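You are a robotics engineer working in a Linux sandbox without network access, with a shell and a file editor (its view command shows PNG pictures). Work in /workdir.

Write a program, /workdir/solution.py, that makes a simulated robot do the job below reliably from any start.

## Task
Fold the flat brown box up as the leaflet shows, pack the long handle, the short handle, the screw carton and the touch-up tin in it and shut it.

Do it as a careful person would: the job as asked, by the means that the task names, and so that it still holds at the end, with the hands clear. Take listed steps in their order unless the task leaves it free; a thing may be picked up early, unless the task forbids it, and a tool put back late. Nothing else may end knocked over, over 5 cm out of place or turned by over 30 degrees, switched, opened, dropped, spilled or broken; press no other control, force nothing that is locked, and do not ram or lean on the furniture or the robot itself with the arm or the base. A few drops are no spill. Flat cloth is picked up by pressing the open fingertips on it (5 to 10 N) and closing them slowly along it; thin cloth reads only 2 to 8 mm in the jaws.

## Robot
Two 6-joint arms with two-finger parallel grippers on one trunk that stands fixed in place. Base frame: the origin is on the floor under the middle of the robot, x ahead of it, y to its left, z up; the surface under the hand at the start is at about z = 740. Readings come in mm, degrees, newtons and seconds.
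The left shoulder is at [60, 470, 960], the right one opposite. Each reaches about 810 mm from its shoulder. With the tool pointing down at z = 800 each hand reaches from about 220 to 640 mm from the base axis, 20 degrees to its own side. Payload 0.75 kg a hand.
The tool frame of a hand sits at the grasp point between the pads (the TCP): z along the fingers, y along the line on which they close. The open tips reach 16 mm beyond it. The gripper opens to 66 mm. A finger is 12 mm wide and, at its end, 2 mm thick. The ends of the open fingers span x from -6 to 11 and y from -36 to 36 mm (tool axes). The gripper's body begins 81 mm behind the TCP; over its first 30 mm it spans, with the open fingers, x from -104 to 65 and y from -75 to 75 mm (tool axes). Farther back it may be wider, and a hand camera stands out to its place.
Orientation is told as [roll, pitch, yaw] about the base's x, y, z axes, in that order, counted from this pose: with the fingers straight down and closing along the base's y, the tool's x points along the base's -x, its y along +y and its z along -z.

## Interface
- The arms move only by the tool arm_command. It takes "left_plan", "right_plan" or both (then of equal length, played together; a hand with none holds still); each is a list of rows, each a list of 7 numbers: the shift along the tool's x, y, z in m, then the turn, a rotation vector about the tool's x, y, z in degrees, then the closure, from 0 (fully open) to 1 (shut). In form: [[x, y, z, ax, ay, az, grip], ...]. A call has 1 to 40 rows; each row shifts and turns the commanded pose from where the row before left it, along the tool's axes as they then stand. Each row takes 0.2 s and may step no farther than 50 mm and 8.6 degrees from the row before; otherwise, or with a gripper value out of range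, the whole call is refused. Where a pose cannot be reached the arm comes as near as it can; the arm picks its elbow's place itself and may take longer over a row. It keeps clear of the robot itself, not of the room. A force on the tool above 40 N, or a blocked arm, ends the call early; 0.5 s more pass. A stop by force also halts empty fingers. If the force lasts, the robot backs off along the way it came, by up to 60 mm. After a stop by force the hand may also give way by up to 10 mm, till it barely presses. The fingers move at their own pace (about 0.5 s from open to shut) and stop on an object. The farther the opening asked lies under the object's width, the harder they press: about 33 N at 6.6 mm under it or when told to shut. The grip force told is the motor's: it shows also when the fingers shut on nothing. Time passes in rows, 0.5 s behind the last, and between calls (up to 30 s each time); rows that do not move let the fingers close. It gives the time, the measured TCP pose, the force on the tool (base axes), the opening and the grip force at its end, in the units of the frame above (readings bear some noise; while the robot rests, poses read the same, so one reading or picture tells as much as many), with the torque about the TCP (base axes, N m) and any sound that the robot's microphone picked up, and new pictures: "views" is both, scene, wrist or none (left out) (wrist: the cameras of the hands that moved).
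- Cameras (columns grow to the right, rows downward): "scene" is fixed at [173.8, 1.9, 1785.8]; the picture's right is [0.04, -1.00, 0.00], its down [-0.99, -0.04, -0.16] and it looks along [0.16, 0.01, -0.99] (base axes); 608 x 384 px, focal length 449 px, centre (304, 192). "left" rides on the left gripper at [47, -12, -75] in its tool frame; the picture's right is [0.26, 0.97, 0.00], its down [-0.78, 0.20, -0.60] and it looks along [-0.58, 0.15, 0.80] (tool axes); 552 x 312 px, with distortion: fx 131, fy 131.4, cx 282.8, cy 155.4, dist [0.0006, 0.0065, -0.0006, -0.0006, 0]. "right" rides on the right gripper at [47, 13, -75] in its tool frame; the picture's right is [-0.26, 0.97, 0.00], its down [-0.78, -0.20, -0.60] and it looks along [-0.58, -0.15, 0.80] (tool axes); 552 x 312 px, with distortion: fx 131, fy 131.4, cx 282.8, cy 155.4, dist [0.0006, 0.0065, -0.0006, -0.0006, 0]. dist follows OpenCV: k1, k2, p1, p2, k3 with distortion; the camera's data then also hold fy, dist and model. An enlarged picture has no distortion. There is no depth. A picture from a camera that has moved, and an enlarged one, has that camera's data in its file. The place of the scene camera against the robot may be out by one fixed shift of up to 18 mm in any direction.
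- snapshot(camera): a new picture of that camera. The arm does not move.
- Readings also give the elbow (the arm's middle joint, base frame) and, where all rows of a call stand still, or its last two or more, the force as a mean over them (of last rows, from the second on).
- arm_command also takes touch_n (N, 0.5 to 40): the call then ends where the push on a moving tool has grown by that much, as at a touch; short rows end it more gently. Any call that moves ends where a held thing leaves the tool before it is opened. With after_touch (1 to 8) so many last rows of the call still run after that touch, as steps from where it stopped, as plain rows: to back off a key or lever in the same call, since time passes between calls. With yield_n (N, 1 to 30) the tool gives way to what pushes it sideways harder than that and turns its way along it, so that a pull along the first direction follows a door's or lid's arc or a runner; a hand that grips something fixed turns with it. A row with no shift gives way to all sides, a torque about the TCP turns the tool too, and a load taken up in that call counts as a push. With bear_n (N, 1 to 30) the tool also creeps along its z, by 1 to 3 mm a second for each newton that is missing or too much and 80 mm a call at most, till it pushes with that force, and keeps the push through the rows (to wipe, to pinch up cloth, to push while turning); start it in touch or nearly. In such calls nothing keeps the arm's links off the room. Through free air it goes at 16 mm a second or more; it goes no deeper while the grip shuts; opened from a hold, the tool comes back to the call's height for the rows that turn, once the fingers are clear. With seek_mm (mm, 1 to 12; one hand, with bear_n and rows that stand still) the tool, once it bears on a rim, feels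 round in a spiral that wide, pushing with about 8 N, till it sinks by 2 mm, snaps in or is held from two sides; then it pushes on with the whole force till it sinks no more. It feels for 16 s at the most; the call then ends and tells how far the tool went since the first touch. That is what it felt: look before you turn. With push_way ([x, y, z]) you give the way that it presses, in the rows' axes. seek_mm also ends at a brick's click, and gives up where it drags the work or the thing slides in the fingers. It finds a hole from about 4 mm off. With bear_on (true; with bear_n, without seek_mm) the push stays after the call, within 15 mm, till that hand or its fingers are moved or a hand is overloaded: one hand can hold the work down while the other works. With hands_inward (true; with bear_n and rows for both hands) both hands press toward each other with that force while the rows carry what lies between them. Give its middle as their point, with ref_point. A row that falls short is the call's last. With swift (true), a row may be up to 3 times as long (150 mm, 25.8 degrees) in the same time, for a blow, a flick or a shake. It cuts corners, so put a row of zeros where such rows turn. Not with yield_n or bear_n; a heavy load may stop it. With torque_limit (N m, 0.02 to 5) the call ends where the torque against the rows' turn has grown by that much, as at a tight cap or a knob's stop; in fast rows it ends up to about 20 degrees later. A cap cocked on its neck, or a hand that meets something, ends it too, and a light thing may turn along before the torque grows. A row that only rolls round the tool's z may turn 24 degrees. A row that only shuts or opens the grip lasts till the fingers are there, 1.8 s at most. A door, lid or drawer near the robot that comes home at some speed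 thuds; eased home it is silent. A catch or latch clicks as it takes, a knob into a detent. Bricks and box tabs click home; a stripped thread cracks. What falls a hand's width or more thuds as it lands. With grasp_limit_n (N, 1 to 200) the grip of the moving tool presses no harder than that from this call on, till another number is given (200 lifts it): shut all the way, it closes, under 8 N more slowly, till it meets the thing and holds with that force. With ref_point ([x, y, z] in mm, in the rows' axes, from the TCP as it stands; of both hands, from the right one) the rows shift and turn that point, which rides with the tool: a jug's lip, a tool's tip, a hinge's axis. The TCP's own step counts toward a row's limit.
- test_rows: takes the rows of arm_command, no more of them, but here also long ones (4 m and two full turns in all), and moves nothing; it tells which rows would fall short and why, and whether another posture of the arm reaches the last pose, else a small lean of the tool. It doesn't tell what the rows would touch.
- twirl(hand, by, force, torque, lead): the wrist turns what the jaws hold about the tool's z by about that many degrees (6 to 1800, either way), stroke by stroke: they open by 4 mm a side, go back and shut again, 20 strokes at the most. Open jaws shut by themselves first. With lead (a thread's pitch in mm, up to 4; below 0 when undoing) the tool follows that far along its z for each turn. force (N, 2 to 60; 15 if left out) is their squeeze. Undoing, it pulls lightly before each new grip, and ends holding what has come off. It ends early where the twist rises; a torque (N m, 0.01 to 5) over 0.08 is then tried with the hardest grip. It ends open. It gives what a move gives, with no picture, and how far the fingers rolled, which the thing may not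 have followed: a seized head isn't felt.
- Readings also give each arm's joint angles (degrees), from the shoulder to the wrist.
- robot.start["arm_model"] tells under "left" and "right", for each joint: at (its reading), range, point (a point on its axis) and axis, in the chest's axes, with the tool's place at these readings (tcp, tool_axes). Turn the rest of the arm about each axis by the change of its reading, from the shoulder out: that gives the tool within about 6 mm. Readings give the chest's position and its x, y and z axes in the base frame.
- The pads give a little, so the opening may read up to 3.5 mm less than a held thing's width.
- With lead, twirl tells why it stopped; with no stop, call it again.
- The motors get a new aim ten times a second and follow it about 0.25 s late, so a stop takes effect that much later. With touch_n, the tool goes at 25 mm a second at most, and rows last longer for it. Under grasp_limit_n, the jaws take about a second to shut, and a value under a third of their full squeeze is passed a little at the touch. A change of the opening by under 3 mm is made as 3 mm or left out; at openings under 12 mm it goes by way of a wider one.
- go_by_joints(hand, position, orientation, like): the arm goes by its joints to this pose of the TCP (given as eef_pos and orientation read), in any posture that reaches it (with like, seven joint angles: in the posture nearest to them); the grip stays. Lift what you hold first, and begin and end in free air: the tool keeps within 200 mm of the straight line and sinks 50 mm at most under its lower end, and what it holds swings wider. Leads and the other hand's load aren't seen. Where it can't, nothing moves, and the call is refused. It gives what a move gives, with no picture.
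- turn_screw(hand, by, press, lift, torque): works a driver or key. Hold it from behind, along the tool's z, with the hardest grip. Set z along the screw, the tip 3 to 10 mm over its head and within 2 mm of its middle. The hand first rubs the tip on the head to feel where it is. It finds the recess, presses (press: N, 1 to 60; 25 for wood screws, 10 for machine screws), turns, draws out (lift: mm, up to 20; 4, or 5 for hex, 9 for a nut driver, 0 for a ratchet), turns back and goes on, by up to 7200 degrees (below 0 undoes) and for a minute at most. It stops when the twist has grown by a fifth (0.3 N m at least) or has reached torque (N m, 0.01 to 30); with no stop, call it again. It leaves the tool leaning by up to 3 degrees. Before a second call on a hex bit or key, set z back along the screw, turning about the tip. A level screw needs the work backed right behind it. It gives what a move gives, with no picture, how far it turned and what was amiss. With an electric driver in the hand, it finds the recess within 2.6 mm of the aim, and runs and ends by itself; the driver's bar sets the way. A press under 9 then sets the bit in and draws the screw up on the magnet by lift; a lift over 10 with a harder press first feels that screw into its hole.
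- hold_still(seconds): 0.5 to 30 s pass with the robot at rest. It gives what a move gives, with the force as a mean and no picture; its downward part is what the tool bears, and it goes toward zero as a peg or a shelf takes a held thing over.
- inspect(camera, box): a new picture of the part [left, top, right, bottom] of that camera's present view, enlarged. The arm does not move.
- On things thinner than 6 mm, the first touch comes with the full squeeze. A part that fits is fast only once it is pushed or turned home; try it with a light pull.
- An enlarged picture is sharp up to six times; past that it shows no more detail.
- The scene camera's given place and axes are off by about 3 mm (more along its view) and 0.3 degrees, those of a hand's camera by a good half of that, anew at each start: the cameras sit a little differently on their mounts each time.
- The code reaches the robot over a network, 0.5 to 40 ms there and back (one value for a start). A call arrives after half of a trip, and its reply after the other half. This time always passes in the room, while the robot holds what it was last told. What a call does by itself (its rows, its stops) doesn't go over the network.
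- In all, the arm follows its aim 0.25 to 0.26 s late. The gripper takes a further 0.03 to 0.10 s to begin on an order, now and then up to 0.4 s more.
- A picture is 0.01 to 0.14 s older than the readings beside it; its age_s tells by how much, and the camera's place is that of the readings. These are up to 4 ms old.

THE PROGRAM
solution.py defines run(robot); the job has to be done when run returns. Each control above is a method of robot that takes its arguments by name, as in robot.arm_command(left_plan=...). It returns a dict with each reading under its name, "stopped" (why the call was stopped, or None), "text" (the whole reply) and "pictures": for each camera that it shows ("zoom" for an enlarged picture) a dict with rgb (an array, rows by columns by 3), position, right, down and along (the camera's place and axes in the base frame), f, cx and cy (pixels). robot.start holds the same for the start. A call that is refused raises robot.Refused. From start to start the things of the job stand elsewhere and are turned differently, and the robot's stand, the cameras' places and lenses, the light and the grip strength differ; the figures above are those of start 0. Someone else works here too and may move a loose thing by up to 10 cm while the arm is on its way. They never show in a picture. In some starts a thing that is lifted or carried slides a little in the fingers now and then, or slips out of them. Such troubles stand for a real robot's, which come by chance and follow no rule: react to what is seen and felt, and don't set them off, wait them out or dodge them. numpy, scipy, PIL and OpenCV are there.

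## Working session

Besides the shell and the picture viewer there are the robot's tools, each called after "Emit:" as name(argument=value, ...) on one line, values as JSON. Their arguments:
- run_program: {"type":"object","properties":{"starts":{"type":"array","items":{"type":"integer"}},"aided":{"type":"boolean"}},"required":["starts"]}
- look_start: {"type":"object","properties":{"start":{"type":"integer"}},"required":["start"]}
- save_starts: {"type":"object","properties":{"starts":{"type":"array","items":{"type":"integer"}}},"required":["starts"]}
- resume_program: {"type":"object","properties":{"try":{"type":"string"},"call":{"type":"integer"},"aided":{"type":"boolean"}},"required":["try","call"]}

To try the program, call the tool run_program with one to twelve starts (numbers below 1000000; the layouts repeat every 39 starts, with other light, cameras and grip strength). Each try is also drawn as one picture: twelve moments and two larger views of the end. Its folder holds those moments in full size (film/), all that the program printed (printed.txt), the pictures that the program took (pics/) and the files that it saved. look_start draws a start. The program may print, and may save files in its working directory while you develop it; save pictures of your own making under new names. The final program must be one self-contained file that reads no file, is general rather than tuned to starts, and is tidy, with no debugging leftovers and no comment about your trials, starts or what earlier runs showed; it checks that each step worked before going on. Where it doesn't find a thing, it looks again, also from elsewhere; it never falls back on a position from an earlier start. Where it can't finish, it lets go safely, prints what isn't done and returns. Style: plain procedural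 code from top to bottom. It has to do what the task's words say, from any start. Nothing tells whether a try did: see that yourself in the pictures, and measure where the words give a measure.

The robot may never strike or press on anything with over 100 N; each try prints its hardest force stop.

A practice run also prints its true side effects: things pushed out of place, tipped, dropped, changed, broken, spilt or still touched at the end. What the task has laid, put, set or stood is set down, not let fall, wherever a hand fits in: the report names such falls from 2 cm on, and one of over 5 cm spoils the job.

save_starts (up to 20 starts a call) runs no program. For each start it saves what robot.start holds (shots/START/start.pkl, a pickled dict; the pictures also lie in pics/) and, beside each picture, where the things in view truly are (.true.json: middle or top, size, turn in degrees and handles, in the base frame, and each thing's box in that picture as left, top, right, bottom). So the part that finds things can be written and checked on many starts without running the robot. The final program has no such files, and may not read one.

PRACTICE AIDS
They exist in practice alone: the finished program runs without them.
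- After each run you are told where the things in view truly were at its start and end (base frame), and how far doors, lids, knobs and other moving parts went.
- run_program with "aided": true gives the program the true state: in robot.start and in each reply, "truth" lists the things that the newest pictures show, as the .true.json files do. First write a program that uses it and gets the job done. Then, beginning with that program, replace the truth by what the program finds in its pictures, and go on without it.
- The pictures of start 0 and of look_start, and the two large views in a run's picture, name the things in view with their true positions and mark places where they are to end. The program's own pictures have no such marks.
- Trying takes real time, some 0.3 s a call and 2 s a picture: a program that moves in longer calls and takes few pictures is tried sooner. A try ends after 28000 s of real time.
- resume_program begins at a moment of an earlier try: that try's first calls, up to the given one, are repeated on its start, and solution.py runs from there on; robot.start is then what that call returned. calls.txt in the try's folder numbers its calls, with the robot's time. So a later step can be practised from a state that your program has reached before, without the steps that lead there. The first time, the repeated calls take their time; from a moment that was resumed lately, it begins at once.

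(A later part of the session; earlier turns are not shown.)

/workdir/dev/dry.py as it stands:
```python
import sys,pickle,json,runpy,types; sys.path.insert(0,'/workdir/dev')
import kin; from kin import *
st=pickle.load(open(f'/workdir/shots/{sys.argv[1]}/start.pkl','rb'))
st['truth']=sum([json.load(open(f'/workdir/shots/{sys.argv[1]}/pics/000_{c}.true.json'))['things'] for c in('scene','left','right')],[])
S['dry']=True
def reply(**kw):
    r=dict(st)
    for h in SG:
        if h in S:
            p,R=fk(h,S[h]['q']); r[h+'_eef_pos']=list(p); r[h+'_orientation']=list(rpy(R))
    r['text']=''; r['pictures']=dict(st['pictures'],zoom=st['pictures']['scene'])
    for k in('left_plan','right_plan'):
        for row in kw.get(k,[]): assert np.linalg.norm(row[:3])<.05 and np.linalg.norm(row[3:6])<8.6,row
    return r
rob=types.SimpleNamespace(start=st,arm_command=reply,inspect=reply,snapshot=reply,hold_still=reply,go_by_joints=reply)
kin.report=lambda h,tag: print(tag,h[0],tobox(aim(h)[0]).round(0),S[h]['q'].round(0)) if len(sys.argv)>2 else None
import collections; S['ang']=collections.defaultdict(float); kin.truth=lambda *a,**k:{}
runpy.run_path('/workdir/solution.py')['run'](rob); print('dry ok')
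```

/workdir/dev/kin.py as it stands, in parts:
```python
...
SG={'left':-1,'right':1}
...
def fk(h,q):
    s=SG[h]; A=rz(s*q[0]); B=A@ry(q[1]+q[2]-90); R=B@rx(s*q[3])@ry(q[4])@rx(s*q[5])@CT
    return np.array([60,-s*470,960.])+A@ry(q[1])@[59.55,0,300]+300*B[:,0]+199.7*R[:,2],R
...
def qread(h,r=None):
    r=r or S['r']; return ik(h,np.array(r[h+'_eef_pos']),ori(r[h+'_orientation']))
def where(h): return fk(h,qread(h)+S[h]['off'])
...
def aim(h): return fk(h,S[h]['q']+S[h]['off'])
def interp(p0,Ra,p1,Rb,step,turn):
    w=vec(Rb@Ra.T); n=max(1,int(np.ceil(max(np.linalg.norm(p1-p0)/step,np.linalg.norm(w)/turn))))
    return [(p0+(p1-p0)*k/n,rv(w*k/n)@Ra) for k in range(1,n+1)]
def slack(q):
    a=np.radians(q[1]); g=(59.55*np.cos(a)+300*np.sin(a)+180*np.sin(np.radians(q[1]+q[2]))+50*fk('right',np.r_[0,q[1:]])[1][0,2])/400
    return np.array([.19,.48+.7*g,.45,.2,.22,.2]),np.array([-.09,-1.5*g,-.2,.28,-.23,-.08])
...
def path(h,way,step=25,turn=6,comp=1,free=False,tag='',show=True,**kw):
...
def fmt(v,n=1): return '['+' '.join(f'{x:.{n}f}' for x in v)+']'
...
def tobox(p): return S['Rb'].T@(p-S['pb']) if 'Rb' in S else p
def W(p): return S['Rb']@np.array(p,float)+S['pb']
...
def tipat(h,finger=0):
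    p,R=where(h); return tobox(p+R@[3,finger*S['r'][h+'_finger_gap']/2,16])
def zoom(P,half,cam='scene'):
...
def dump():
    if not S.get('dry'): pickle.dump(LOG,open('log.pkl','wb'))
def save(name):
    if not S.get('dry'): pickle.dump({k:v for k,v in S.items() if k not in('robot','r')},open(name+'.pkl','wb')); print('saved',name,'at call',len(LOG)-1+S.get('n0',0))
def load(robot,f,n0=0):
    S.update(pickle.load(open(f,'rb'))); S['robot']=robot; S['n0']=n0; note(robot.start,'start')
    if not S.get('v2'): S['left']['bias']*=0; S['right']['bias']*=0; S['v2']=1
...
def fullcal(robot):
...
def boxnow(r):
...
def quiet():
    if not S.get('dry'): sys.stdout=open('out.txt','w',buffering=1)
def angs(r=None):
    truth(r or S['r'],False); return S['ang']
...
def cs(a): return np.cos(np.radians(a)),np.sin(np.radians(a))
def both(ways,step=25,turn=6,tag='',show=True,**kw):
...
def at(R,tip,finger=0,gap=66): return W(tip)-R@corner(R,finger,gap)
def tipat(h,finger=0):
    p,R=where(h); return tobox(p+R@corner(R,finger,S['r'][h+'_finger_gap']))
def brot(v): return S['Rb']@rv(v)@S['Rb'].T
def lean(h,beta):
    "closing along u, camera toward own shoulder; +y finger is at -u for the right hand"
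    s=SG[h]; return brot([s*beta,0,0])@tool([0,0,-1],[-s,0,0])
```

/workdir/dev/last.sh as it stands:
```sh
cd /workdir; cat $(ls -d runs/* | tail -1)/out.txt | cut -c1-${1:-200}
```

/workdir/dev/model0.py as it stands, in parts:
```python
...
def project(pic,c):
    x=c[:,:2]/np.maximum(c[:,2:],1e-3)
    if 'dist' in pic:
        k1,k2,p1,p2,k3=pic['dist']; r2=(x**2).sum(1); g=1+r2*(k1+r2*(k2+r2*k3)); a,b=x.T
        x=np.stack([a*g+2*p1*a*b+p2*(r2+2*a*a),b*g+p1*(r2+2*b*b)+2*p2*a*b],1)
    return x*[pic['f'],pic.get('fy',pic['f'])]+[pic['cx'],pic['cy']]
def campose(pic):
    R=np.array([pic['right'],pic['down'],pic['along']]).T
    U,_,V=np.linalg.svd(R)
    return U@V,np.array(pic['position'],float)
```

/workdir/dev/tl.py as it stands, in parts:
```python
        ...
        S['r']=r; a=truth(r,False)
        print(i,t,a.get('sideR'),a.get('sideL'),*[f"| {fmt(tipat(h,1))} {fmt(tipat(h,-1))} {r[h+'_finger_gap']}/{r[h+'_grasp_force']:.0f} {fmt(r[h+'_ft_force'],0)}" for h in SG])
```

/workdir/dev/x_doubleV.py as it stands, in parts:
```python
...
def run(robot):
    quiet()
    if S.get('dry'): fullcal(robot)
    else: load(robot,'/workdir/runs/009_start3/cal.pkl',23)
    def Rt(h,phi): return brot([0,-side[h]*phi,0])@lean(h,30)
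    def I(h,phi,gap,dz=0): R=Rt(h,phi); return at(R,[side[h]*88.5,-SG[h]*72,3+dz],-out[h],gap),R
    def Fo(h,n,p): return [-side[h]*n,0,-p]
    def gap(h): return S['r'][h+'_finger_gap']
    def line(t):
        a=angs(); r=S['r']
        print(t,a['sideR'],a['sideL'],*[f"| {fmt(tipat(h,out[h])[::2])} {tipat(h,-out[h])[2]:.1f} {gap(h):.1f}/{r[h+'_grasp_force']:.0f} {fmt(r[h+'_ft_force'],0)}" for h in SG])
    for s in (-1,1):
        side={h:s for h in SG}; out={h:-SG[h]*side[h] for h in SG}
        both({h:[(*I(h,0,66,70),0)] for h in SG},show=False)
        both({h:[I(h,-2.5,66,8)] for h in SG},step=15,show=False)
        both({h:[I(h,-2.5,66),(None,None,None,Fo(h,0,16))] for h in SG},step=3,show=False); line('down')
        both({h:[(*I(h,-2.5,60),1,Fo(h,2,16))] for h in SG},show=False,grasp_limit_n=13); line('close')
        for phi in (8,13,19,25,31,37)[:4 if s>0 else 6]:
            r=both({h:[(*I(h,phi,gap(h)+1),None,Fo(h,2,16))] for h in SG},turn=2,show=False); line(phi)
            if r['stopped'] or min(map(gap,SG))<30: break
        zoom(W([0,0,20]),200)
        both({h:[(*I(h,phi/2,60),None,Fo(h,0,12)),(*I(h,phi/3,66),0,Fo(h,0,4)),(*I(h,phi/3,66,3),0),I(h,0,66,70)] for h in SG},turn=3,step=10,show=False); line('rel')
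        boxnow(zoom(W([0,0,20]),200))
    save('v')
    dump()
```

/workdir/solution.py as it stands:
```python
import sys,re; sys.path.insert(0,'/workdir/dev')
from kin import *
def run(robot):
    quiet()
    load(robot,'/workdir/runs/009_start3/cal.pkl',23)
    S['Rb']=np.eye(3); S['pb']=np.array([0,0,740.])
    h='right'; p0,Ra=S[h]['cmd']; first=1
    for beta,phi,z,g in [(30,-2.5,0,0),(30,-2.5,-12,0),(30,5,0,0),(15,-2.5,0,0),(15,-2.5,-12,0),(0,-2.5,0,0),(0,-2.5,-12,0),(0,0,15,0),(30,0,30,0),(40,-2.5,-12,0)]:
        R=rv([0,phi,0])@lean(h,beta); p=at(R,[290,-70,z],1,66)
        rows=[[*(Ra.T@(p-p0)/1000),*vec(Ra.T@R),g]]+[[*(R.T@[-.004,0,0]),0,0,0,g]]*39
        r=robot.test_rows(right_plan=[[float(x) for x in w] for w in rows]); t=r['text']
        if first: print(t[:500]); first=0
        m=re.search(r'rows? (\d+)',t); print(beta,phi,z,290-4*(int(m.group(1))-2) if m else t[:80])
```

Emit:
resume_program(try="009_start3", call=23)

```text
start 3: the program ran to its end; ended at 62 s after 10 calls; force stops 0; side effects: none; picture: runs/031_start3/film.png
truly, at the start (base frame, mm): flat brown box middle [390.0, 8.0, 741.0], turned -2.0 degrees; long handle middle [390.0, -291.0, 748.0], turned 86.0 degrees; flat brown box inside top [390.0, 10.0, 743.0], turned -2.0 degrees; short handle middle [464.0, -269.0, 748.0], turned -97.0 degrees; screw carton middle [571.0, -197.0, 750.0], turned -23.0 degrees; touch-up tin middle [543.0, -325.0, 751.0], turned 74.0 degrees; flat brown box left side middle [264.0, 12.0, 741.0], turned to 0.0 degrees (shut 90.0, open 0.0); flat brown box left front ear middle [260.0, -105.0, 741.0], turned to -0.0 degrees (shut 90.0, open 0.0); flat brown box left back ear middle [268.0, 127.0, 741.0], turned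 to 0.0 degrees (shut 90.0, open 0.0); flat brown box front wall middle [386.0, -108.0, 741.0], turned to -0.0 degrees (shut 90.0, open 0.0); flat brown box wall top middle [385.0, -135.0, 741.0], turned to -0.0 degrees (shut 90.0, open 0.0); flat brown box back wall middle [393.0, 124.0, 741.0], turned to -0.0 degrees (shut 90.0, open 0.0); flat brown box inner wall middle [384.0, -162.0, 741.0], turned to 0.0 degrees (shut 90.0, open 0.0); flat brown box right side middle [515.0, 4.0, 741.0], turned to 0.0 degrees (shut 90.0, open 0.0); flat brown box left lid wing middle [281.0, 241.0, 741.0], turned to 0.0 degrees (shut 90.0, open 0.0); flat brown box right front ear middle [511.0, -113.0, 741.0], turned to -0.0 degrees (shut 90.0, open 0.0)
truly, at the end (base frame, mm): flat brown box middle [390.0, 8.0, 741.0], turned -2.0 degrees; long handle middle [390.0, -291.0, 748.0], turned 86.0 degrees; flat brown box inside top [390.0, 10.0, 743.0], turned -2.0 degrees; short handle middle [464.0, -269.0, 748.0], turned -97.0 degrees; screw carton middle [571.0, -197.0, 750.0], turned -23.0 degrees; touch-up tin middle [543.0, -325.0, 751.0], turned 74.0 degrees; flat brown box left lid wing middle [281.0, 241.0, 741.0], turned to 0.0 degrees (shut 90.0, open 0.0); flat brown box lid flap middle [400.0, 340.0, 741.0], turned to 0.0 degrees (shut 90.0, open 0.0); flat brown box lid middle [397.0, 234.0, 741.0], turned to 0.0 degrees (shut 90.0, open 0.0); flat brown box inner wall middle [384.0, -162.0, 741.0], turned to 0.0 degrees (shut 90.0, open 0.0); flat brown box left back ear middle [268.0, 127.0, 741.0], turned to 0.0 degrees (shut 90.0, open 0.0); flat brown box wall top middle [385.0, -135.0, 741.0], turned to -0.0 degrees (shut 90.0, open 0.0); flat brown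 box left front ear middle [260.0, -105.0, 741.0], turned to -0.0 degrees (shut 90.0, open 0.0); flat brown box back wall middle [393.0, 124.0, 741.0], turned to -0.0 degrees (shut 90.0, open 0.0); flat brown box right lid wing middle [513.0, 234.0, 741.0], turned to 0.0 degrees (shut 90.0, open 0.0); flat brown box front wall middle [386.0, -108.0, 741.0], turned to -0.0 degrees (shut 90.0, open 0.0)
truly, parts that move: flat brown box left side turns from 90 (shut) to 0 (open) degrees: 0 at the start, 0 to 0 on the way, 0 at the end; flat brown box left front ear turns from 90 (shut) to 0 (open) degrees: -0 at the start, -0 to -0 on the way, -0 at the end; flat brown box left back ear turns from 90 (shut) to 0 (open) degrees: 0 at the start, 0 to 0 on the way, 0 at the end; flat brown box front wall turns from 90 (shut) to 0 (open) degrees: -0 at the start, -0 to -0 on the way, -0 at the end; flat brown box wall top turns from 90 (shut) to 0 (open) degrees: -0 at the start, -0 to -0 on the way, -0 at the end; flat brown box back wall turns from 90 (shut) to 0 (open) degrees: -0 at the start, -0 to -0 on the way, -0 at the end; flat brown box inner wall turns from 90 (shut) to 0 (open) degrees: 0 at the start, 0 to 0 on the way, 0 at the end; flat brown box right side turns from 90 (shut) to 0 (open) degrees: 0 at the start, 0 to 0 on the way, 0 at the end
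```

```bash
cd /workdir; sh dev/last.sh 520
```

```text
right hand would fall short: row 19, 20, 21, 22, 23, 24, 25, 26, 27, 28, 29, 30, 31, 32, 33, 34, 35, 36, 37, 38, 39, 40 (row 19: the arm would meet the robot's body; short by 7.0 mm and 0.0 degrees; no clear posture reaches the last pose from here)
30 -2.5 0 222
30 -2.5 -12 226
30 5 0 214
15 -2.5 0 226
15 -2.5 -12 226
0 -2.5 0 226
0 -2.5 -12 226
0 0 15 206
30 0 30 206
40 -2.5 -12 226
```

```bash
cd /workdir; cat > dev/leaf.py <<'E'
import sys,json; sys.path.insert(0,'dev')
from kin import *
xs=np.arange(860,380,-2.);ys=np.arange(700,-500,-2.);Y,X=np.meshgrid(ys,xs);P=np.stack([X,Y,X*0+740],-1).reshape(-1,3)
for i in range(39):
    pic=pickle.load(open(f'shots/{i}/start.pkl','rb'))['pictures']['scene']; R,p=campose(pic)
    q=project(pic,(P-p)@R).reshape(X.shape+(2,)).astype(np.float32)
    im=cv2.remap(cv2.GaussianBlur(pic['rgb'],(0,0),.7),q[...,0],q[...,1],cv2.INTER_LINEAR).astype(float)
    w=im.min(2); m=(w>.72*np.percentile(w,98)).astype(np.uint8); m=cv2.morphologyEx(m,cv2.MORPH_CLOSE,np.ones((5,5)))
    n,lab,st,_=cv2.connectedComponentsWithStats(m); k=[j for j in range(1,n) if st[j,4]>600]; m=np.isin(lab,k)
    pts=np.stack([X[m],Y[m]],1); best=max((((d:=pts@cs(a))<d.min()+8).sum(),a,d.min()) for a in np.arange(-30,30,.5))
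    a=best[1]; d=pts@cs(a); e=pts[d<best[2]+12]; e0,e1=e[e[:,1].argmin()],e[e[:,1].argmax()]
    print(i,fmt(e0,0),fmt(e1,0),end=' | ' if i%4<3 else '\n')
E
python3 dev/leaf.py
```

```text
0 [384 566] [394 700] | 1 [600 -46] [634 378] | 2 [582 -130] [590 294] | 3 [640 -254] [658 170]
4 [584 -20] [580 406] | 5 [722 -78] [730 342] | 6 [644 -76] [664 348] | 7 [702 76] [648 482]
8 [782 -334] [606 462] | 9 [742 28] [672 444] | 10 [552 -94] [542 330] | 11 [616 -104] [676 314]
12 [566 -230] [680 180] | 13 [636 -66] [626 364] | 14 [722 -76] [690 348] | 15 [570 -70] [606 354]
16 [622 -158] [628 266] | 17 [678 -60] [714 364] | 18 [566 -76] [492 342] | 19 [604 -56] [632 366]
20 [616 -194] [690 224] | 21 [708 -114] [738 306] | 22 [662 -186] [572 248] | 23 [672 24] [734 446]
24 [626 -140] [596 182] | 25 [718 -88] [666 332] | 26 [580 -6] [588 408] | 27 [670 36] [600 456]
28 [598 -32] [672 384] | 29 [588 44] [576 478] | 30 [526 -118] [568 316] | 31 [572 10] [566 440]
32 [576 -210] [594 212] | 33 [546 252] [544 528] | 34 [630 -60] [608 364] | 35 [644 12] [596 430]
36 [686 -78] [652 350] | 37 [592 24] [506 444] | 38 [564 -36] [656 380] | 
```

```bash
cd /workdir
cp dev/x_doubleV.py solution.py; python3 - <<'E'
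s=open('solution.py').read()
s=s.replace("a['sideR'],a['sideL']","a.get('sideR'),a.get('sideL')").replace("{fmt(r[h+'_ft_force'],0)}\"","{fmt(r[h+'_ft_force'],0)} x{S[h]['cmd'][0][0]:.0f}\"")
s=s.replace("Fo(h,0,16)","Fo(h,4,16)").replace("Fo(h,2,16)","Fo(h,4,16)").replace("Fo(h,0,12)","Fo(h,3,12)")
open('solution.py','w').write(s)
E
python3 dev/dry.py 3 | head -8
```

```text
box [ 0.          0.         -1.83003934] [389.68516552   7.69241402 740.        ]
down None None | [-154.4 0.1] 3.0 66.0/0 [0 0 -0] x271 | [-154.4 0.1] 3.0 66.0/0 [-1 -1 -0] x268
close None None | [-151.4 0.3] 3.1 66.0/0 [0 0 -0] x277 | [-151.4 0.3] 3.1 66.0/0 [-1 -1 -0] x273
8 None None | [-154.4 12.3] 3.1 66.0/0 [0 0 -0] x277 | [-154.4 12.3] 3.1 66.0/0 [-1 -1 -0] x273
13 None None | [-153.3 18.0] 3.1 66.0/0 [0 0 -0] x280 | [-153.3 18.0] 3.1 66.0/0 [-1 -1 -0] x275
19 None None | [-151.4 24.7] 3.2 66.0/0 [0 0 -0] x283 | [-151.4 24.7] 3.2 66.0/0 [-1 -1 -0] x278
25 None None | [-148.8 31.1] 3.2 66.0/0 [0 0 -0] x286 | [-148.8 31.1] 3.2 66.0/0 [-1 -1 -0] x282
31 None None | [-145.5 37.3] 3.3 66.0/0 [0 0 -0] x289 | [-145.5 37.3] 3.3 66.0/0 [-1 -1 -0] x285
```

Emit:
resume_program(try="009_start3", call=23, aided=true)

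```text
start 3: the program ran to its end; ended at 98 s after 20 calls; force stops 0; side effects: none; picture: runs/032_start3/film.png
truly, at the start (base frame, mm): flat brown box middle [390.0, 8.0, 741.0], turned -2.0 degrees; long handle middle [390.0, -291.0, 748.0], turned 86.0 degrees; flat brown box inside top [390.0, 10.0, 743.0], turned -2.0 degrees; short handle middle [464.0, -269.0, 748.0], turned -97.0 degrees; screw carton middle [571.0, -197.0, 750.0], turned -23.0 degrees; touch-up tin middle [543.0, -325.0, 751.0], turned 74.0 degrees; flat brown box left side middle [264.0, 12.0, 741.0], turned to 0.0 degrees (shut 90.0, open 0.0); flat brown box left front ear middle [260.0, -105.0, 741.0], turned to -0.0 degrees (shut 90.0, open 0.0); flat brown box left back ear middle [268.0, 127.0, 741.0], turned to 0.0 degrees (shut 90.0, open 0.0); flat brown box front wall middle [386.0, -108.0, 741.0], turned to -0.0 degrees (shut 90.0, open 0.0); flat brown box wall top middle [385.0, -135.0, 741.0], turned to -0.0 degrees (shut 90.0, open 0.0); flat brown box back wall middle [393.0, 124.0, 741.0], turned to -0.0 degrees (shut 90.0, open 0.0); flat brown box inner wall middle [384.0, -162.0, 741.0], turned to 0.0 degrees (shut 90.0, open 0.0); flat brown box right side middle [515.0, 4.0, 741.0], turned to 0.0 degrees (shut 90.0, open 0.0); flat brown box left lid wing middle [281.0, 241.0, 741.0], turned to 0.0 degrees (shut 90.0, open 0.0); flat brown box right front ear middle [511.0, -113.0, 741.0], turned to -0.0 degrees (shut 90.0, open 0.0)
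truly, at the end (base frame, mm): flat brown box middle [391.0, 16.0, 741.0], turned -4.0 degrees; long handle middle [390.0, -291.0, 748.0], turned 86.0 degrees; flat brown box inside top [391.0, 18.0, 743.0], turned -4.0 degrees; short handle middle [464.0, -269.0, 748.0], turned -97.0 degrees; touch-up tin middle [543.0, -325.0, 751.0], turned 74.0 degrees; flat brown box right back ear middle [524.0, 121.0, 742.0], turned to 0.1 degrees (shut 90.0, open 0.0); flat brown box right front ear middle [507.0, -111.0, 742.0], turned to 0.1 degrees (shut 90.0, open 0.0); flat brown box right side middle [516.0, 7.0, 742.0], turned to 0.1 degrees (shut 90.0, open 0.0); flat brown box back wall middle [399.0, 132.0, 741.0], turned to -0.0 degrees (shut 90.0, open 0.0); flat brown box front wall middle [382.0, -99.0, 742.0], turned to 0.1 degrees (shut 90.0, open 0.0); flat brown box wall top middle [380.0, -127.0, 742.0], turned to 0.0 degrees (shut 90.0, open 0.0); flat brown box right lid wing middle [523.0, 236.0, 742.0], turned to 0.0 degrees (shut 90.0, open 0.0); flat brown box inner wall middle [378.0, -153.0, 742.0], turned to -0.0 degrees (shut 90.0, open 0.0); leaflet middle [741.0, -51.0, 873.0], turned -92.0 degrees; flat brown box lid middle [408.0, 242.0, 741.0], turned to 0.0 degrees (shut 90.0, open 0.0); flat brown box left back ear middle [274.0, 140.0, 744.0], turned to 0.0 degrees (shut 90.0, open 0.0)
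truly, parts that move: flat brown box left side turns from 90 (shut) to 0 (open) degrees: 0 at the start, 0 to 23.8 on the way, 5.8 at the end; flat brown box left front ear turns from 90 (shut) to 0 (open) degrees: -0 at the start, -0 to -0 on the way, 0 at the end; flat brown box left back ear turns from 90 (shut) to 0 (open) degrees: 0 at the start, 0 to 0 on the way, 0 at the end; flat brown box front wall turns from 90 (shut) to 0 (open) degrees: -0 at the start, -0 to 0.1 on the way, 0.1 at the end; flat brown box wall top turns from 90 (shut) to 0 (open) degrees: -0 at the start, -0 to -0 on the way, 0 at the end; flat brown box back wall turns from 90 (shut) to 0 (open) degrees: -0 at the start, -0 to -0 on the way, -0 at the end; flat brown box inner wall turns from 90 (shut) to 0 (open) degrees: 0 at the start, 0 to 0 on the way, -0 at the end; flat brown box right side turns from 90 (shut) to 0 (open) degrees: 0 at the start, 0 to 0.2 on the way, 0.1 at the end
```

```bash
cd /workdir; sh dev/last.sh 220
```

```text
down None 0.0 | [-154.0 1.4] 4.0 66.0/0 [-6 -4 21] x268 | [-155.1 -1.0] 1.5 66.0/0 [-4 4 23] x263
close None -0.0 | [-147.9 1.5] 3.6 58.7/11 [-13 14 29] x274 | [-149.0 -1.1] 1.1 58.2/12 [-12 -13 27] x268
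8 None 12.3 | [-146.1 11.7] 3.7 58.2/11 [-12 7 22] x278 | [-147.3 9.2] 1.3 56.5/13 [-12 -7 21] x273
13 None 18.0 | [-144.1 16.6] 4.0 57.2/12 [-11 6 25] x280 | [-145.8 13.9] 1.5 54.5/10 [-9 -4 21] x276
19 None 23.8 | [-141.6 21.7] 4.4 54.6/11 [-10 4 23] x284 | [-143.6 18.4] 1.9 50.0/10 [-12 -5 21] x280
25 None 5.7 | [-114.0 12.8] 5.3 18.1/0 [4 -6 11] x289 | [-112.0 7.2] 1.8 12.8/0 [-1 -3 11] x285
rel None 5.8 | [-154.4 71.5] 71.5 65.8/0 [3 -6 -4] x270 | [-154.1 72.7] 72.6 65.8/0 [6 7 -4] x265
   box [402.2  11.7 740. ] -2.4 res 1.2
down 0.0 5.8 | [156.0 1.7] 4.3 64.7/0 [7 1 24] x503 | [153.6 -1.5] 1.4 65.8/0 [10 1 22] x496
close 0.2 5.8 | [151.4 1.6] 4.1 61.0/11 [12 -2 17] x508 | [149.0 -1.1] 1.6 61.5/11 [7 0 13] x500
8 0.0 5.8 | [135.3 9.4] 3.9 42.6/1 [0 4 19] x506 | [131.5 5.8] 1.0 35.5/0 [-0 -3 10] x500
13 0.0 5.8 | [98.9 3.9] 3.9 0.0/2 [-2 3 15] x495 | [98.9 1.2] 1.2 0.0/23 [7 2 10] x485
rel 0.1 5.8 | [155.3 74.5] 74.0 65.9/0 [-1 0 -5] x532 | [154.8 71.8] 71.9 66.0/0 [1 1 -5] x527
   box [391.   15.9 740. ] -4.33 res 0.8
saved v at call 43
```

```bash
cd /workdir; cat > solution.py <<'E'
import sys; sys.path.insert(0,'/workdir/dev')
from kin import *
def run(robot):
    quiet()
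    if S.get('dry'): fullcal(robot)
    else: load(robot,'/workdir/runs/009_start3/cal.pkl',23)
    side={'left':1,'right':-1}; v=30
    def Rt(h,phi): return brot([0,-side[h]*phi,0])@lean(h,28)
    def line(t):
        a=angs(); r=S['r']
        print(t,*[a.get(k) for k in('sideR','sideL','back','lid','wingL','wingR')],*[f"| {fmt(tipat(h,1))} e{fmt(tobox(where(h)[0])-tobox(aim(h)[0]),0)} {fmt(r[h+'_ft_force'],0)}" for h in SG])
    for A,B,z0 in (('left','right',0),('right','left',3)):
        s=side[A]; N=9
        def PB(dz): R=Rt(B,0); return at(R,[-s*110,v,3+dz],0,0),R
        def PA(th,du=0,dz=0):
            R=Rt(A,-5+th*.45); c,n=cs(th); L=250.2+du
            return at(R,[s*(-101.5+L*c+(1.5-z0)*n),v,1.5+L*n-(1.5-z0)*c+dz],1,66),R
        def FA(th,n): c,k=cs(th); return [-s*(n*c+2*k*n/N),0,-n*k+2*c*n/N]
        both({A:[(*PA(0,5,70),0),PA(0,5,8)],B:[(*PB(70),1),PB(8)]},step=15,show=False)
        both({A:[PA(0,5),(*PA(0,5),0,[0,0,-3 if z0==0 else 0]),(*PA(0),0,[-s*N,0,-2 if z0==0 else 0])],B:[PB(0),(*PB(0),1,[0,0,-16]),(*PB(0),1,[s*N*.6,0,-16])]},step=3,show=False); line('in')
        for t0,t1 in ((0,8),(8,20),(20,35),(35,50)):
            T=np.linspace(t0,t1,6)[1:]
            r=both({A:[(*PA(t),0,FA(t,N)) for t in T],B:[(*PB(0),1,[s*N*.6,0,-16]) for t in T]},step=8,show=False); line(t1)
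            if r['stopped']: break
        zoom(W([0,60,60]),280)
        T=np.linspace(t1,10,8)[1:]
        both({A:[(*PA(t),0,FA(t,N)) for t in T]+[(*PA(2),0,FA(2,5)),PA(1,6),PA(0,6,70)],B:[(*PB(0),1,[s*N*.6,0,-14*max(t-20,0)/30-3]) for t in T]+[PB(15),PB(25),PB(70)]},step=15,show=False); line('back')
        boxnow(zoom(W([0,0,20]),200))
    save('v')
    dump()
E
python3 dev/dry.py 3 | tail -1
```

```text
dry ok
```

Emit:
resume_program(try="009_start3", call=23, aided=true)

```text
start 3: the program ran to its end; ended at 104 s after 18 calls; force stops 0; side effects: none; picture: runs/033_start3/film.png
truly, at the start (base frame, mm): flat brown box middle [390.0, 8.0, 741.0], turned -2.0 degrees; long handle middle [390.0, -291.0, 748.0], turned 86.0 degrees; flat brown box inside top [390.0, 10.0, 743.0], turned -2.0 degrees; short handle middle [464.0, -269.0, 748.0], turned -97.0 degrees; screw carton middle [571.0, -197.0, 750.0], turned -23.0 degrees; touch-up tin middle [543.0, -325.0, 751.0], turned 74.0 degrees; flat brown box left side middle [264.0, 12.0, 741.0], turned to 0.0 degrees (shut 90.0, open 0.0); flat brown box left front ear middle [260.0, -105.0, 741.0], turned to -0.0 degrees (shut 90.0, open 0.0); flat brown box left back ear middle [268.0, 127.0, 741.0], turned to 0.0 degrees (shut 90.0, open 0.0); flat brown box front wall middle [386.0, -108.0, 741.0], turned to -0.0 degrees (shut 90.0, open 0.0); flat brown box wall top middle [385.0, -135.0, 741.0], turned to -0.0 degrees (shut 90.0, open 0.0); flat brown box back wall middle [393.0, 124.0, 741.0], turned to -0.0 degrees (shut 90.0, open 0.0); flat brown box inner wall middle [384.0, -162.0, 741.0], turned to 0.0 degrees (shut 90.0, open 0.0); flat brown box right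 side middle [515.0, 4.0, 741.0], turned to 0.0 degrees (shut 90.0, open 0.0); flat brown box left lid wing middle [281.0, 241.0, 741.0], turned to 0.0 degrees (shut 90.0, open 0.0); flat brown box right front ear middle [511.0, -113.0, 741.0], turned to -0.0 degrees (shut 90.0, open 0.0)
truly, at the end (base frame, mm): flat brown box middle [365.0, 0.0, 741.0], turned -5.0 degrees; long handle middle [390.0, -291.0, 748.0], turned 86.0 degrees; flat brown box inside top [365.0, 2.0, 743.0], turned -5.0 degrees; short handle middle [464.0, -269.0, 748.0], turned -97.0 degrees; screw carton middle [571.0, -197.0, 750.0], turned -23.0 degrees; touch-up tin middle [543.0, -325.0, 751.0], turned 74.0 degrees; flat brown box left side middle [241.0, 11.0, 750.0], turned to 21.2 degrees (shut 90.0, open 0.0); flat brown box right side middle [490.0, -10.0, 741.0], turned to -0.0 degrees (shut 90.0, open 0.0); flat brown box right back ear middle [500.0, 104.0, 742.0], turned to 1.3 degrees (shut 90.0, open 0.0); flat brown box left back ear middle [252.0, 126.0, 750.0], turned to 0.7 degrees (shut 90.0, open 0.0); flat brown box back wall middle [375.0, 116.0, 742.0], turned to 0.9 degrees (shut 90.0, open 0.0); flat brown box left front ear middle [232.0, -106.0, 750.0], turned to 0.0 degrees (shut 90.0, open 0.0); flat brown box right front ear middle [480.0, -127.0, 742.0], turned to 0.2 degrees (shut 90.0, open 0.0); flat brown box front wall middle [355.0, -115.0, 742.0], turned to 0.2 degrees (shut 90.0, open 0.0); flat brown box right lid wing middle [500.0, 219.0, 742.0], turned to 0.1 degrees (shut 90.0, open 0.0); flat brown box left lid wing middle [269.0, 239.0, 742.0], turned to 1.4 degrees (shut 90.0, open 0.0)
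truly, parts that move: flat brown box left side turns from 90 (shut) to 0 (open) degrees: 0 at the start, 0 to 48 on the way, 21.2 at the end; flat brown box left front ear turns from 90 (shut) to 0 (open) degrees: -0 at the start, -0 to -0 on the way, 0 at the end; flat brown box left back ear turns from 90 (shut) to 0 (open) degrees: 0 at the start, 0 to 0.7 on the way, 0.7 at the end; flat brown box front wall turns from 90 (shut) to 0 (open) degrees: -0 at the start, -0 to 2.6 on the way, 0.2 at the end; flat brown box wall top turns from 90 (shut) to 0 (open) degrees: -0 at the start, -0 to -0 on the way, -0 at the end; flat brown box back wall turns from 90 (shut) to 0 (open) degrees: -0 at the start, -0 to 17.3 on the way, 0.9 at the end; flat brown box inner wall turns from 90 (shut) to 0 (open) degrees: 0 at the start, 0 to 0 on the way, -0 at the end; flat brown box right side turns from 90 (shut) to 0 (open) degrees: 0 at the start, 0 to 12.2 on the way, -0 at the end
```

```bash
cd /workdir; sh dev/last.sh 220
```

```text
in -0.0 0.1 0.0 None 0.1 0.0 | [153.3 28.9 1.9] e[4 -1 1] [30 -12 -5] | [-113.6 28.7 1.6] e[-3 -1 -1] [-12 -4 23]
8 2.1 8.6 2.6 None 0.9 0.0 | [149.6 29.6 40.1] e[3 -0 5] [23 -7 -3] | [-113.7 28.7 1.5] e[-4 -1 -2] [-11 -5 24]
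20 4.7 19.5 5.6 None 2.0 0.0 | [136.5 30.4 88.3] e[2 1 2] [21 -6 -0] | [-113.7 28.7 1.5] e[-4 -1 -2] [-11 -5 24]
35 6.0 34.0 10.3 None 3.7 0.0 | [106.5 31.6 144.5] e[2 2 1] [18 -5 2] | [-113.8 28.8 1.5] e[-4 -1 -2] [-11 -6 25]
50 12.2 48.0 17.3 None 7.0 0.0 | [61.1 30.3 193.9] e[1 1 1] [14 -7 6] | [-112.2 28.7 1.6] e[-2 -1 -1] [-9 -2 21]
back 0.9 21.3 0.9 None 7.0 0.1 | [156.6 31.6 69.6] e[2 2 -0] [-0 -1 -4] | [-112.8 29.7 73.0] e[-3 -0 0] [-1 -2 -4]
   box [371.7   4.7 740. ] -4.27 res 0.9
STOP
STOP
33  r tip[-123.5 29.7 25.9] e[0.0 0.0 0.0] F[-0 2 3] o[-7 6 3] g66.0/0 M[-0.2 0.1 0.0] sideL=21.3 sideR=0.9 bearR=1.4 bearL=0.7 back=0.9 wingL=1.4 box[372 5 741 -4 0] right hand out of reach, approached as far as the arm
33  l tip[107.3 29.6 9.1] e[0.0 0.0 0.0] F[-7 6 3] o[-0 2 3] g0.0/21 M[0.1 0.1 -0.1]  right hand out of reach, approached as far as the arm can: row 8 (row 8: the arm would meet the robot's body; short by 10.0 mm and 0.0
in -0.0 21.2 0.9 None 1.4 0.1 | [113.0 31.3 4.4] e[3 1 1] [1 6 22] | [-135.2 22.7 21.6] e[14 -8 19] [-2 -3 2]
8 -0.0 21.2 0.9 None 1.4 0.1 | [112.8 31.3 4.4] e[3 1 1] [0 5 23] | [-131.6 23.8 57.0] e[14 -7 19] [-2 -1 -5]
20 -0.0 21.2 0.9 None 1.4 0.1 | [112.6 31.3 4.4] e[3 1 1] [2 5 24] | [-117.8 22.2 103.1] e[15 -9 15] [-1 -1 -6]
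35 -0.0 21.2 0.9 -0.8 1.4 0.1 | [112.5 31.3 4.4] e[2 1 1] [2 6 24] | [-87.9 20.8 161.2] e[15 -10 15] [-8 -10 -2]
50 -0.0 21.2 0.9 -0.8 1.4 0.1 | [112.4 31.4 4.5] e[2 1 1] [2 5 25] | [-46.6 19.3 196.0] e[12 -11 2] [-10 -12 -2]
STOP
STOP
40  r tip[-125.2 25.3 27.9] e[0.0 0.0 0.0] F[2 2 3] o[7 -6 -5] g66.0/0 M[-0.2 0.1 0.0] sideR=-0.0 lid=-0.8 box[365 0 741 -5 0] right hand out of reach, approached as far as the arm can: row 18 (row 18: the arm would meet
40  l tip[115.5 30.4 31.8] e[0.0 0.0 0.0] F[7 -6 -5] o[2 2 3] g0.0/21 M[-0.1 -0.1 0.1]  right hand out of reach, approached as far as the arm can: row 18 (row 18: the arm would meet the robot's body; short by 4.0 mm and 
back -0.0 21.2 0.9 -0.8 1.4 0.1 | [115.5 30.4 31.8] e[0 0 0] [7 -6 -5] | [-158.1 25.3 25.5] e[0 0 0] [2 2 3]
   box [364.9   0.6 740. ] -4.88 res 1.2
saved v at call 41
```

```bash
cd /workdir
cat >> dev/kin.py <<'E'
def resync(hs=SG,tol=6):
    for h in hs:
        A=S[h]; q=qread(h); e=np.linalg.norm(fk(h,q)[0]-fk(h,A['q'])[0])
        if e>tol: print('resync',h,round(e)); A.update(q=q,cmd=fk(h,q+A['lag']+slack(q)[1]-A['bias']))
E
cat > solution.py <<'E'
import sys; sys.path.insert(0,'/workdir/dev')
from kin import *
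def run(robot):
    quiet()
    if S.get('dry'): fullcal(robot)
    else: load(robot,'/workdir/runs/009_start3/cal.pkl',23)
    side={'left':1,'right':-1}; v=30
    def Rt(h,phi): return brot([0,-side[h]*phi,0])@lean(h,28)
    def line(t):
        a=angs(); r=S['r']
        print(t,*[a.get(k) for k in('sideR','sideL')],*[f"| {fmt(tipat(h,1))} e{fmt(tobox(where(h)[0])-tobox(aim(h)[0]),0)} {fmt(r[h+'_ft_force'],0)}" for h in SG])
    for A,B,L0,z0,phi0 in (('left','right',250.2,0,-5),('right','left',247.5,10,3)):
        s=side[A]; N=7
        def PB(dz): R=Rt(B,0); return at(R,[-s*110,v,3+dz],0,0),R
        def PA(th,du=0,dz=0):
            R=Rt(A,phi0+th*.45); c,n=cs(th); L=L0+du
            return at(R,[s*(-101.5+L*c+(1.5-z0)*n),v,1.5+L*n-(1.5-z0)*c+dz],1,66),R
        def FA(th,n): c,k=cs(th); return [-s*(n*c+2*k*n/N),0,-n*k+2*c*n/N]
        both({A:[(*PA(0,5,70),0),PA(0,5,8)],B:[(*PB(70),1),PB(8)]},step=15,show=False)
        both({A:[PA(0,5),(*PA(0,5),0,[0,0,-3 if z0==0 else 0]),(*PA(0),0,[-s*N,0,-2 if z0==0 else 0])],B:[PB(0),(*PB(0),1,[0,0,-16]),(*PB(0),1,[s*N*.7,0,-16])]},step=3,show=False); line('in')
        for t0,t1 in ((0,20),(20,50)):
            T=np.linspace(t0,t1,8)[1:]
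            r=both({A:[(*PA(t),0,FA(t,N)) for t in T],B:[(*PB(0),1,[s*N*.7,0,-16]) for t in T]},step=10,show=False); line(t1)
            if r['stopped']: break
        T=np.linspace(t1,0,11)[1:]
        both({A:[(*PA(t),0,FA(t,np.interp(t,[20,50],[1,N]))) for t in T]+[PA(0,8),PA(0,8,60)],B:[(*PB(np.interp(t,[0,20],[3,0])),1,[s*np.interp(t,[20,50],[1,N*.7]),0,-np.interp(t,[15,50],[4,16])]) for t in T]+[PB(15),PB(60)]},step=15,show=False); line('back'); resync()
        boxnow(zoom(W([0,0,20]),200))
    save('v')
    def Fo(h,n,a): c,k=cs(max(a-90,0)); return [-side[h]*n*c,0,-n*k]
    def T(h,a,du=0,dz=0):
        R=Rt(h,np.interp(a,[90,150],[3,-20])); c,s=cs(a); r=47.2-np.interp(a,[60,90],[7,11])
        p=[101.5+47.2*c+1.5*s,47.2*s+1.5-(47.2-r)] if a<90 else [101.5+r*c+1.5*s,r*s+1.5-1.5*c]
        return at(R,[side[h]*(p[0]+du),v-SG[h]*np.interp(a,[60,120],[0,10]),p[1]+dz],1,66),R
    both({h:[(*T(h,21,6,50),0),T(h,21,6)] for h in SG},step=10,show=False)
    n=3
    for a0,a in zip((21,35,50,70,90,110,130,150),(35,50,70,90,110,130,150,178)):
        r=both({h:[(*T(h,b),0,Fo(h,n,b)) for b in np.linspace(a0,a,5)] for h in SG},step=4,show=False)
        c,s=cs(max(a-90,0)); e=np.mean([(tobox(where(h)[0])-tobox(aim(h)[0]))@[side[h]*c,0,s] for h in SG]); line(f'{a} n={n:.0f} e={e:.1f}')
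        n=np.clip(n+.8*e,0,16)
        if r['stopped']: break
    zoom(W([0,0,20]),200)
    both({h:[(*T(h,b,3,3),) for b in np.arange(165,70,-15)]+[T(h,75,8,60)] for h in SG},step=8); resync()
    boxnow(zoom(W([0,0,20]),200)); save('sides')
    dump()
E
python3 dev/dry.py 3 | tail -1
```

```text
dry ok
```

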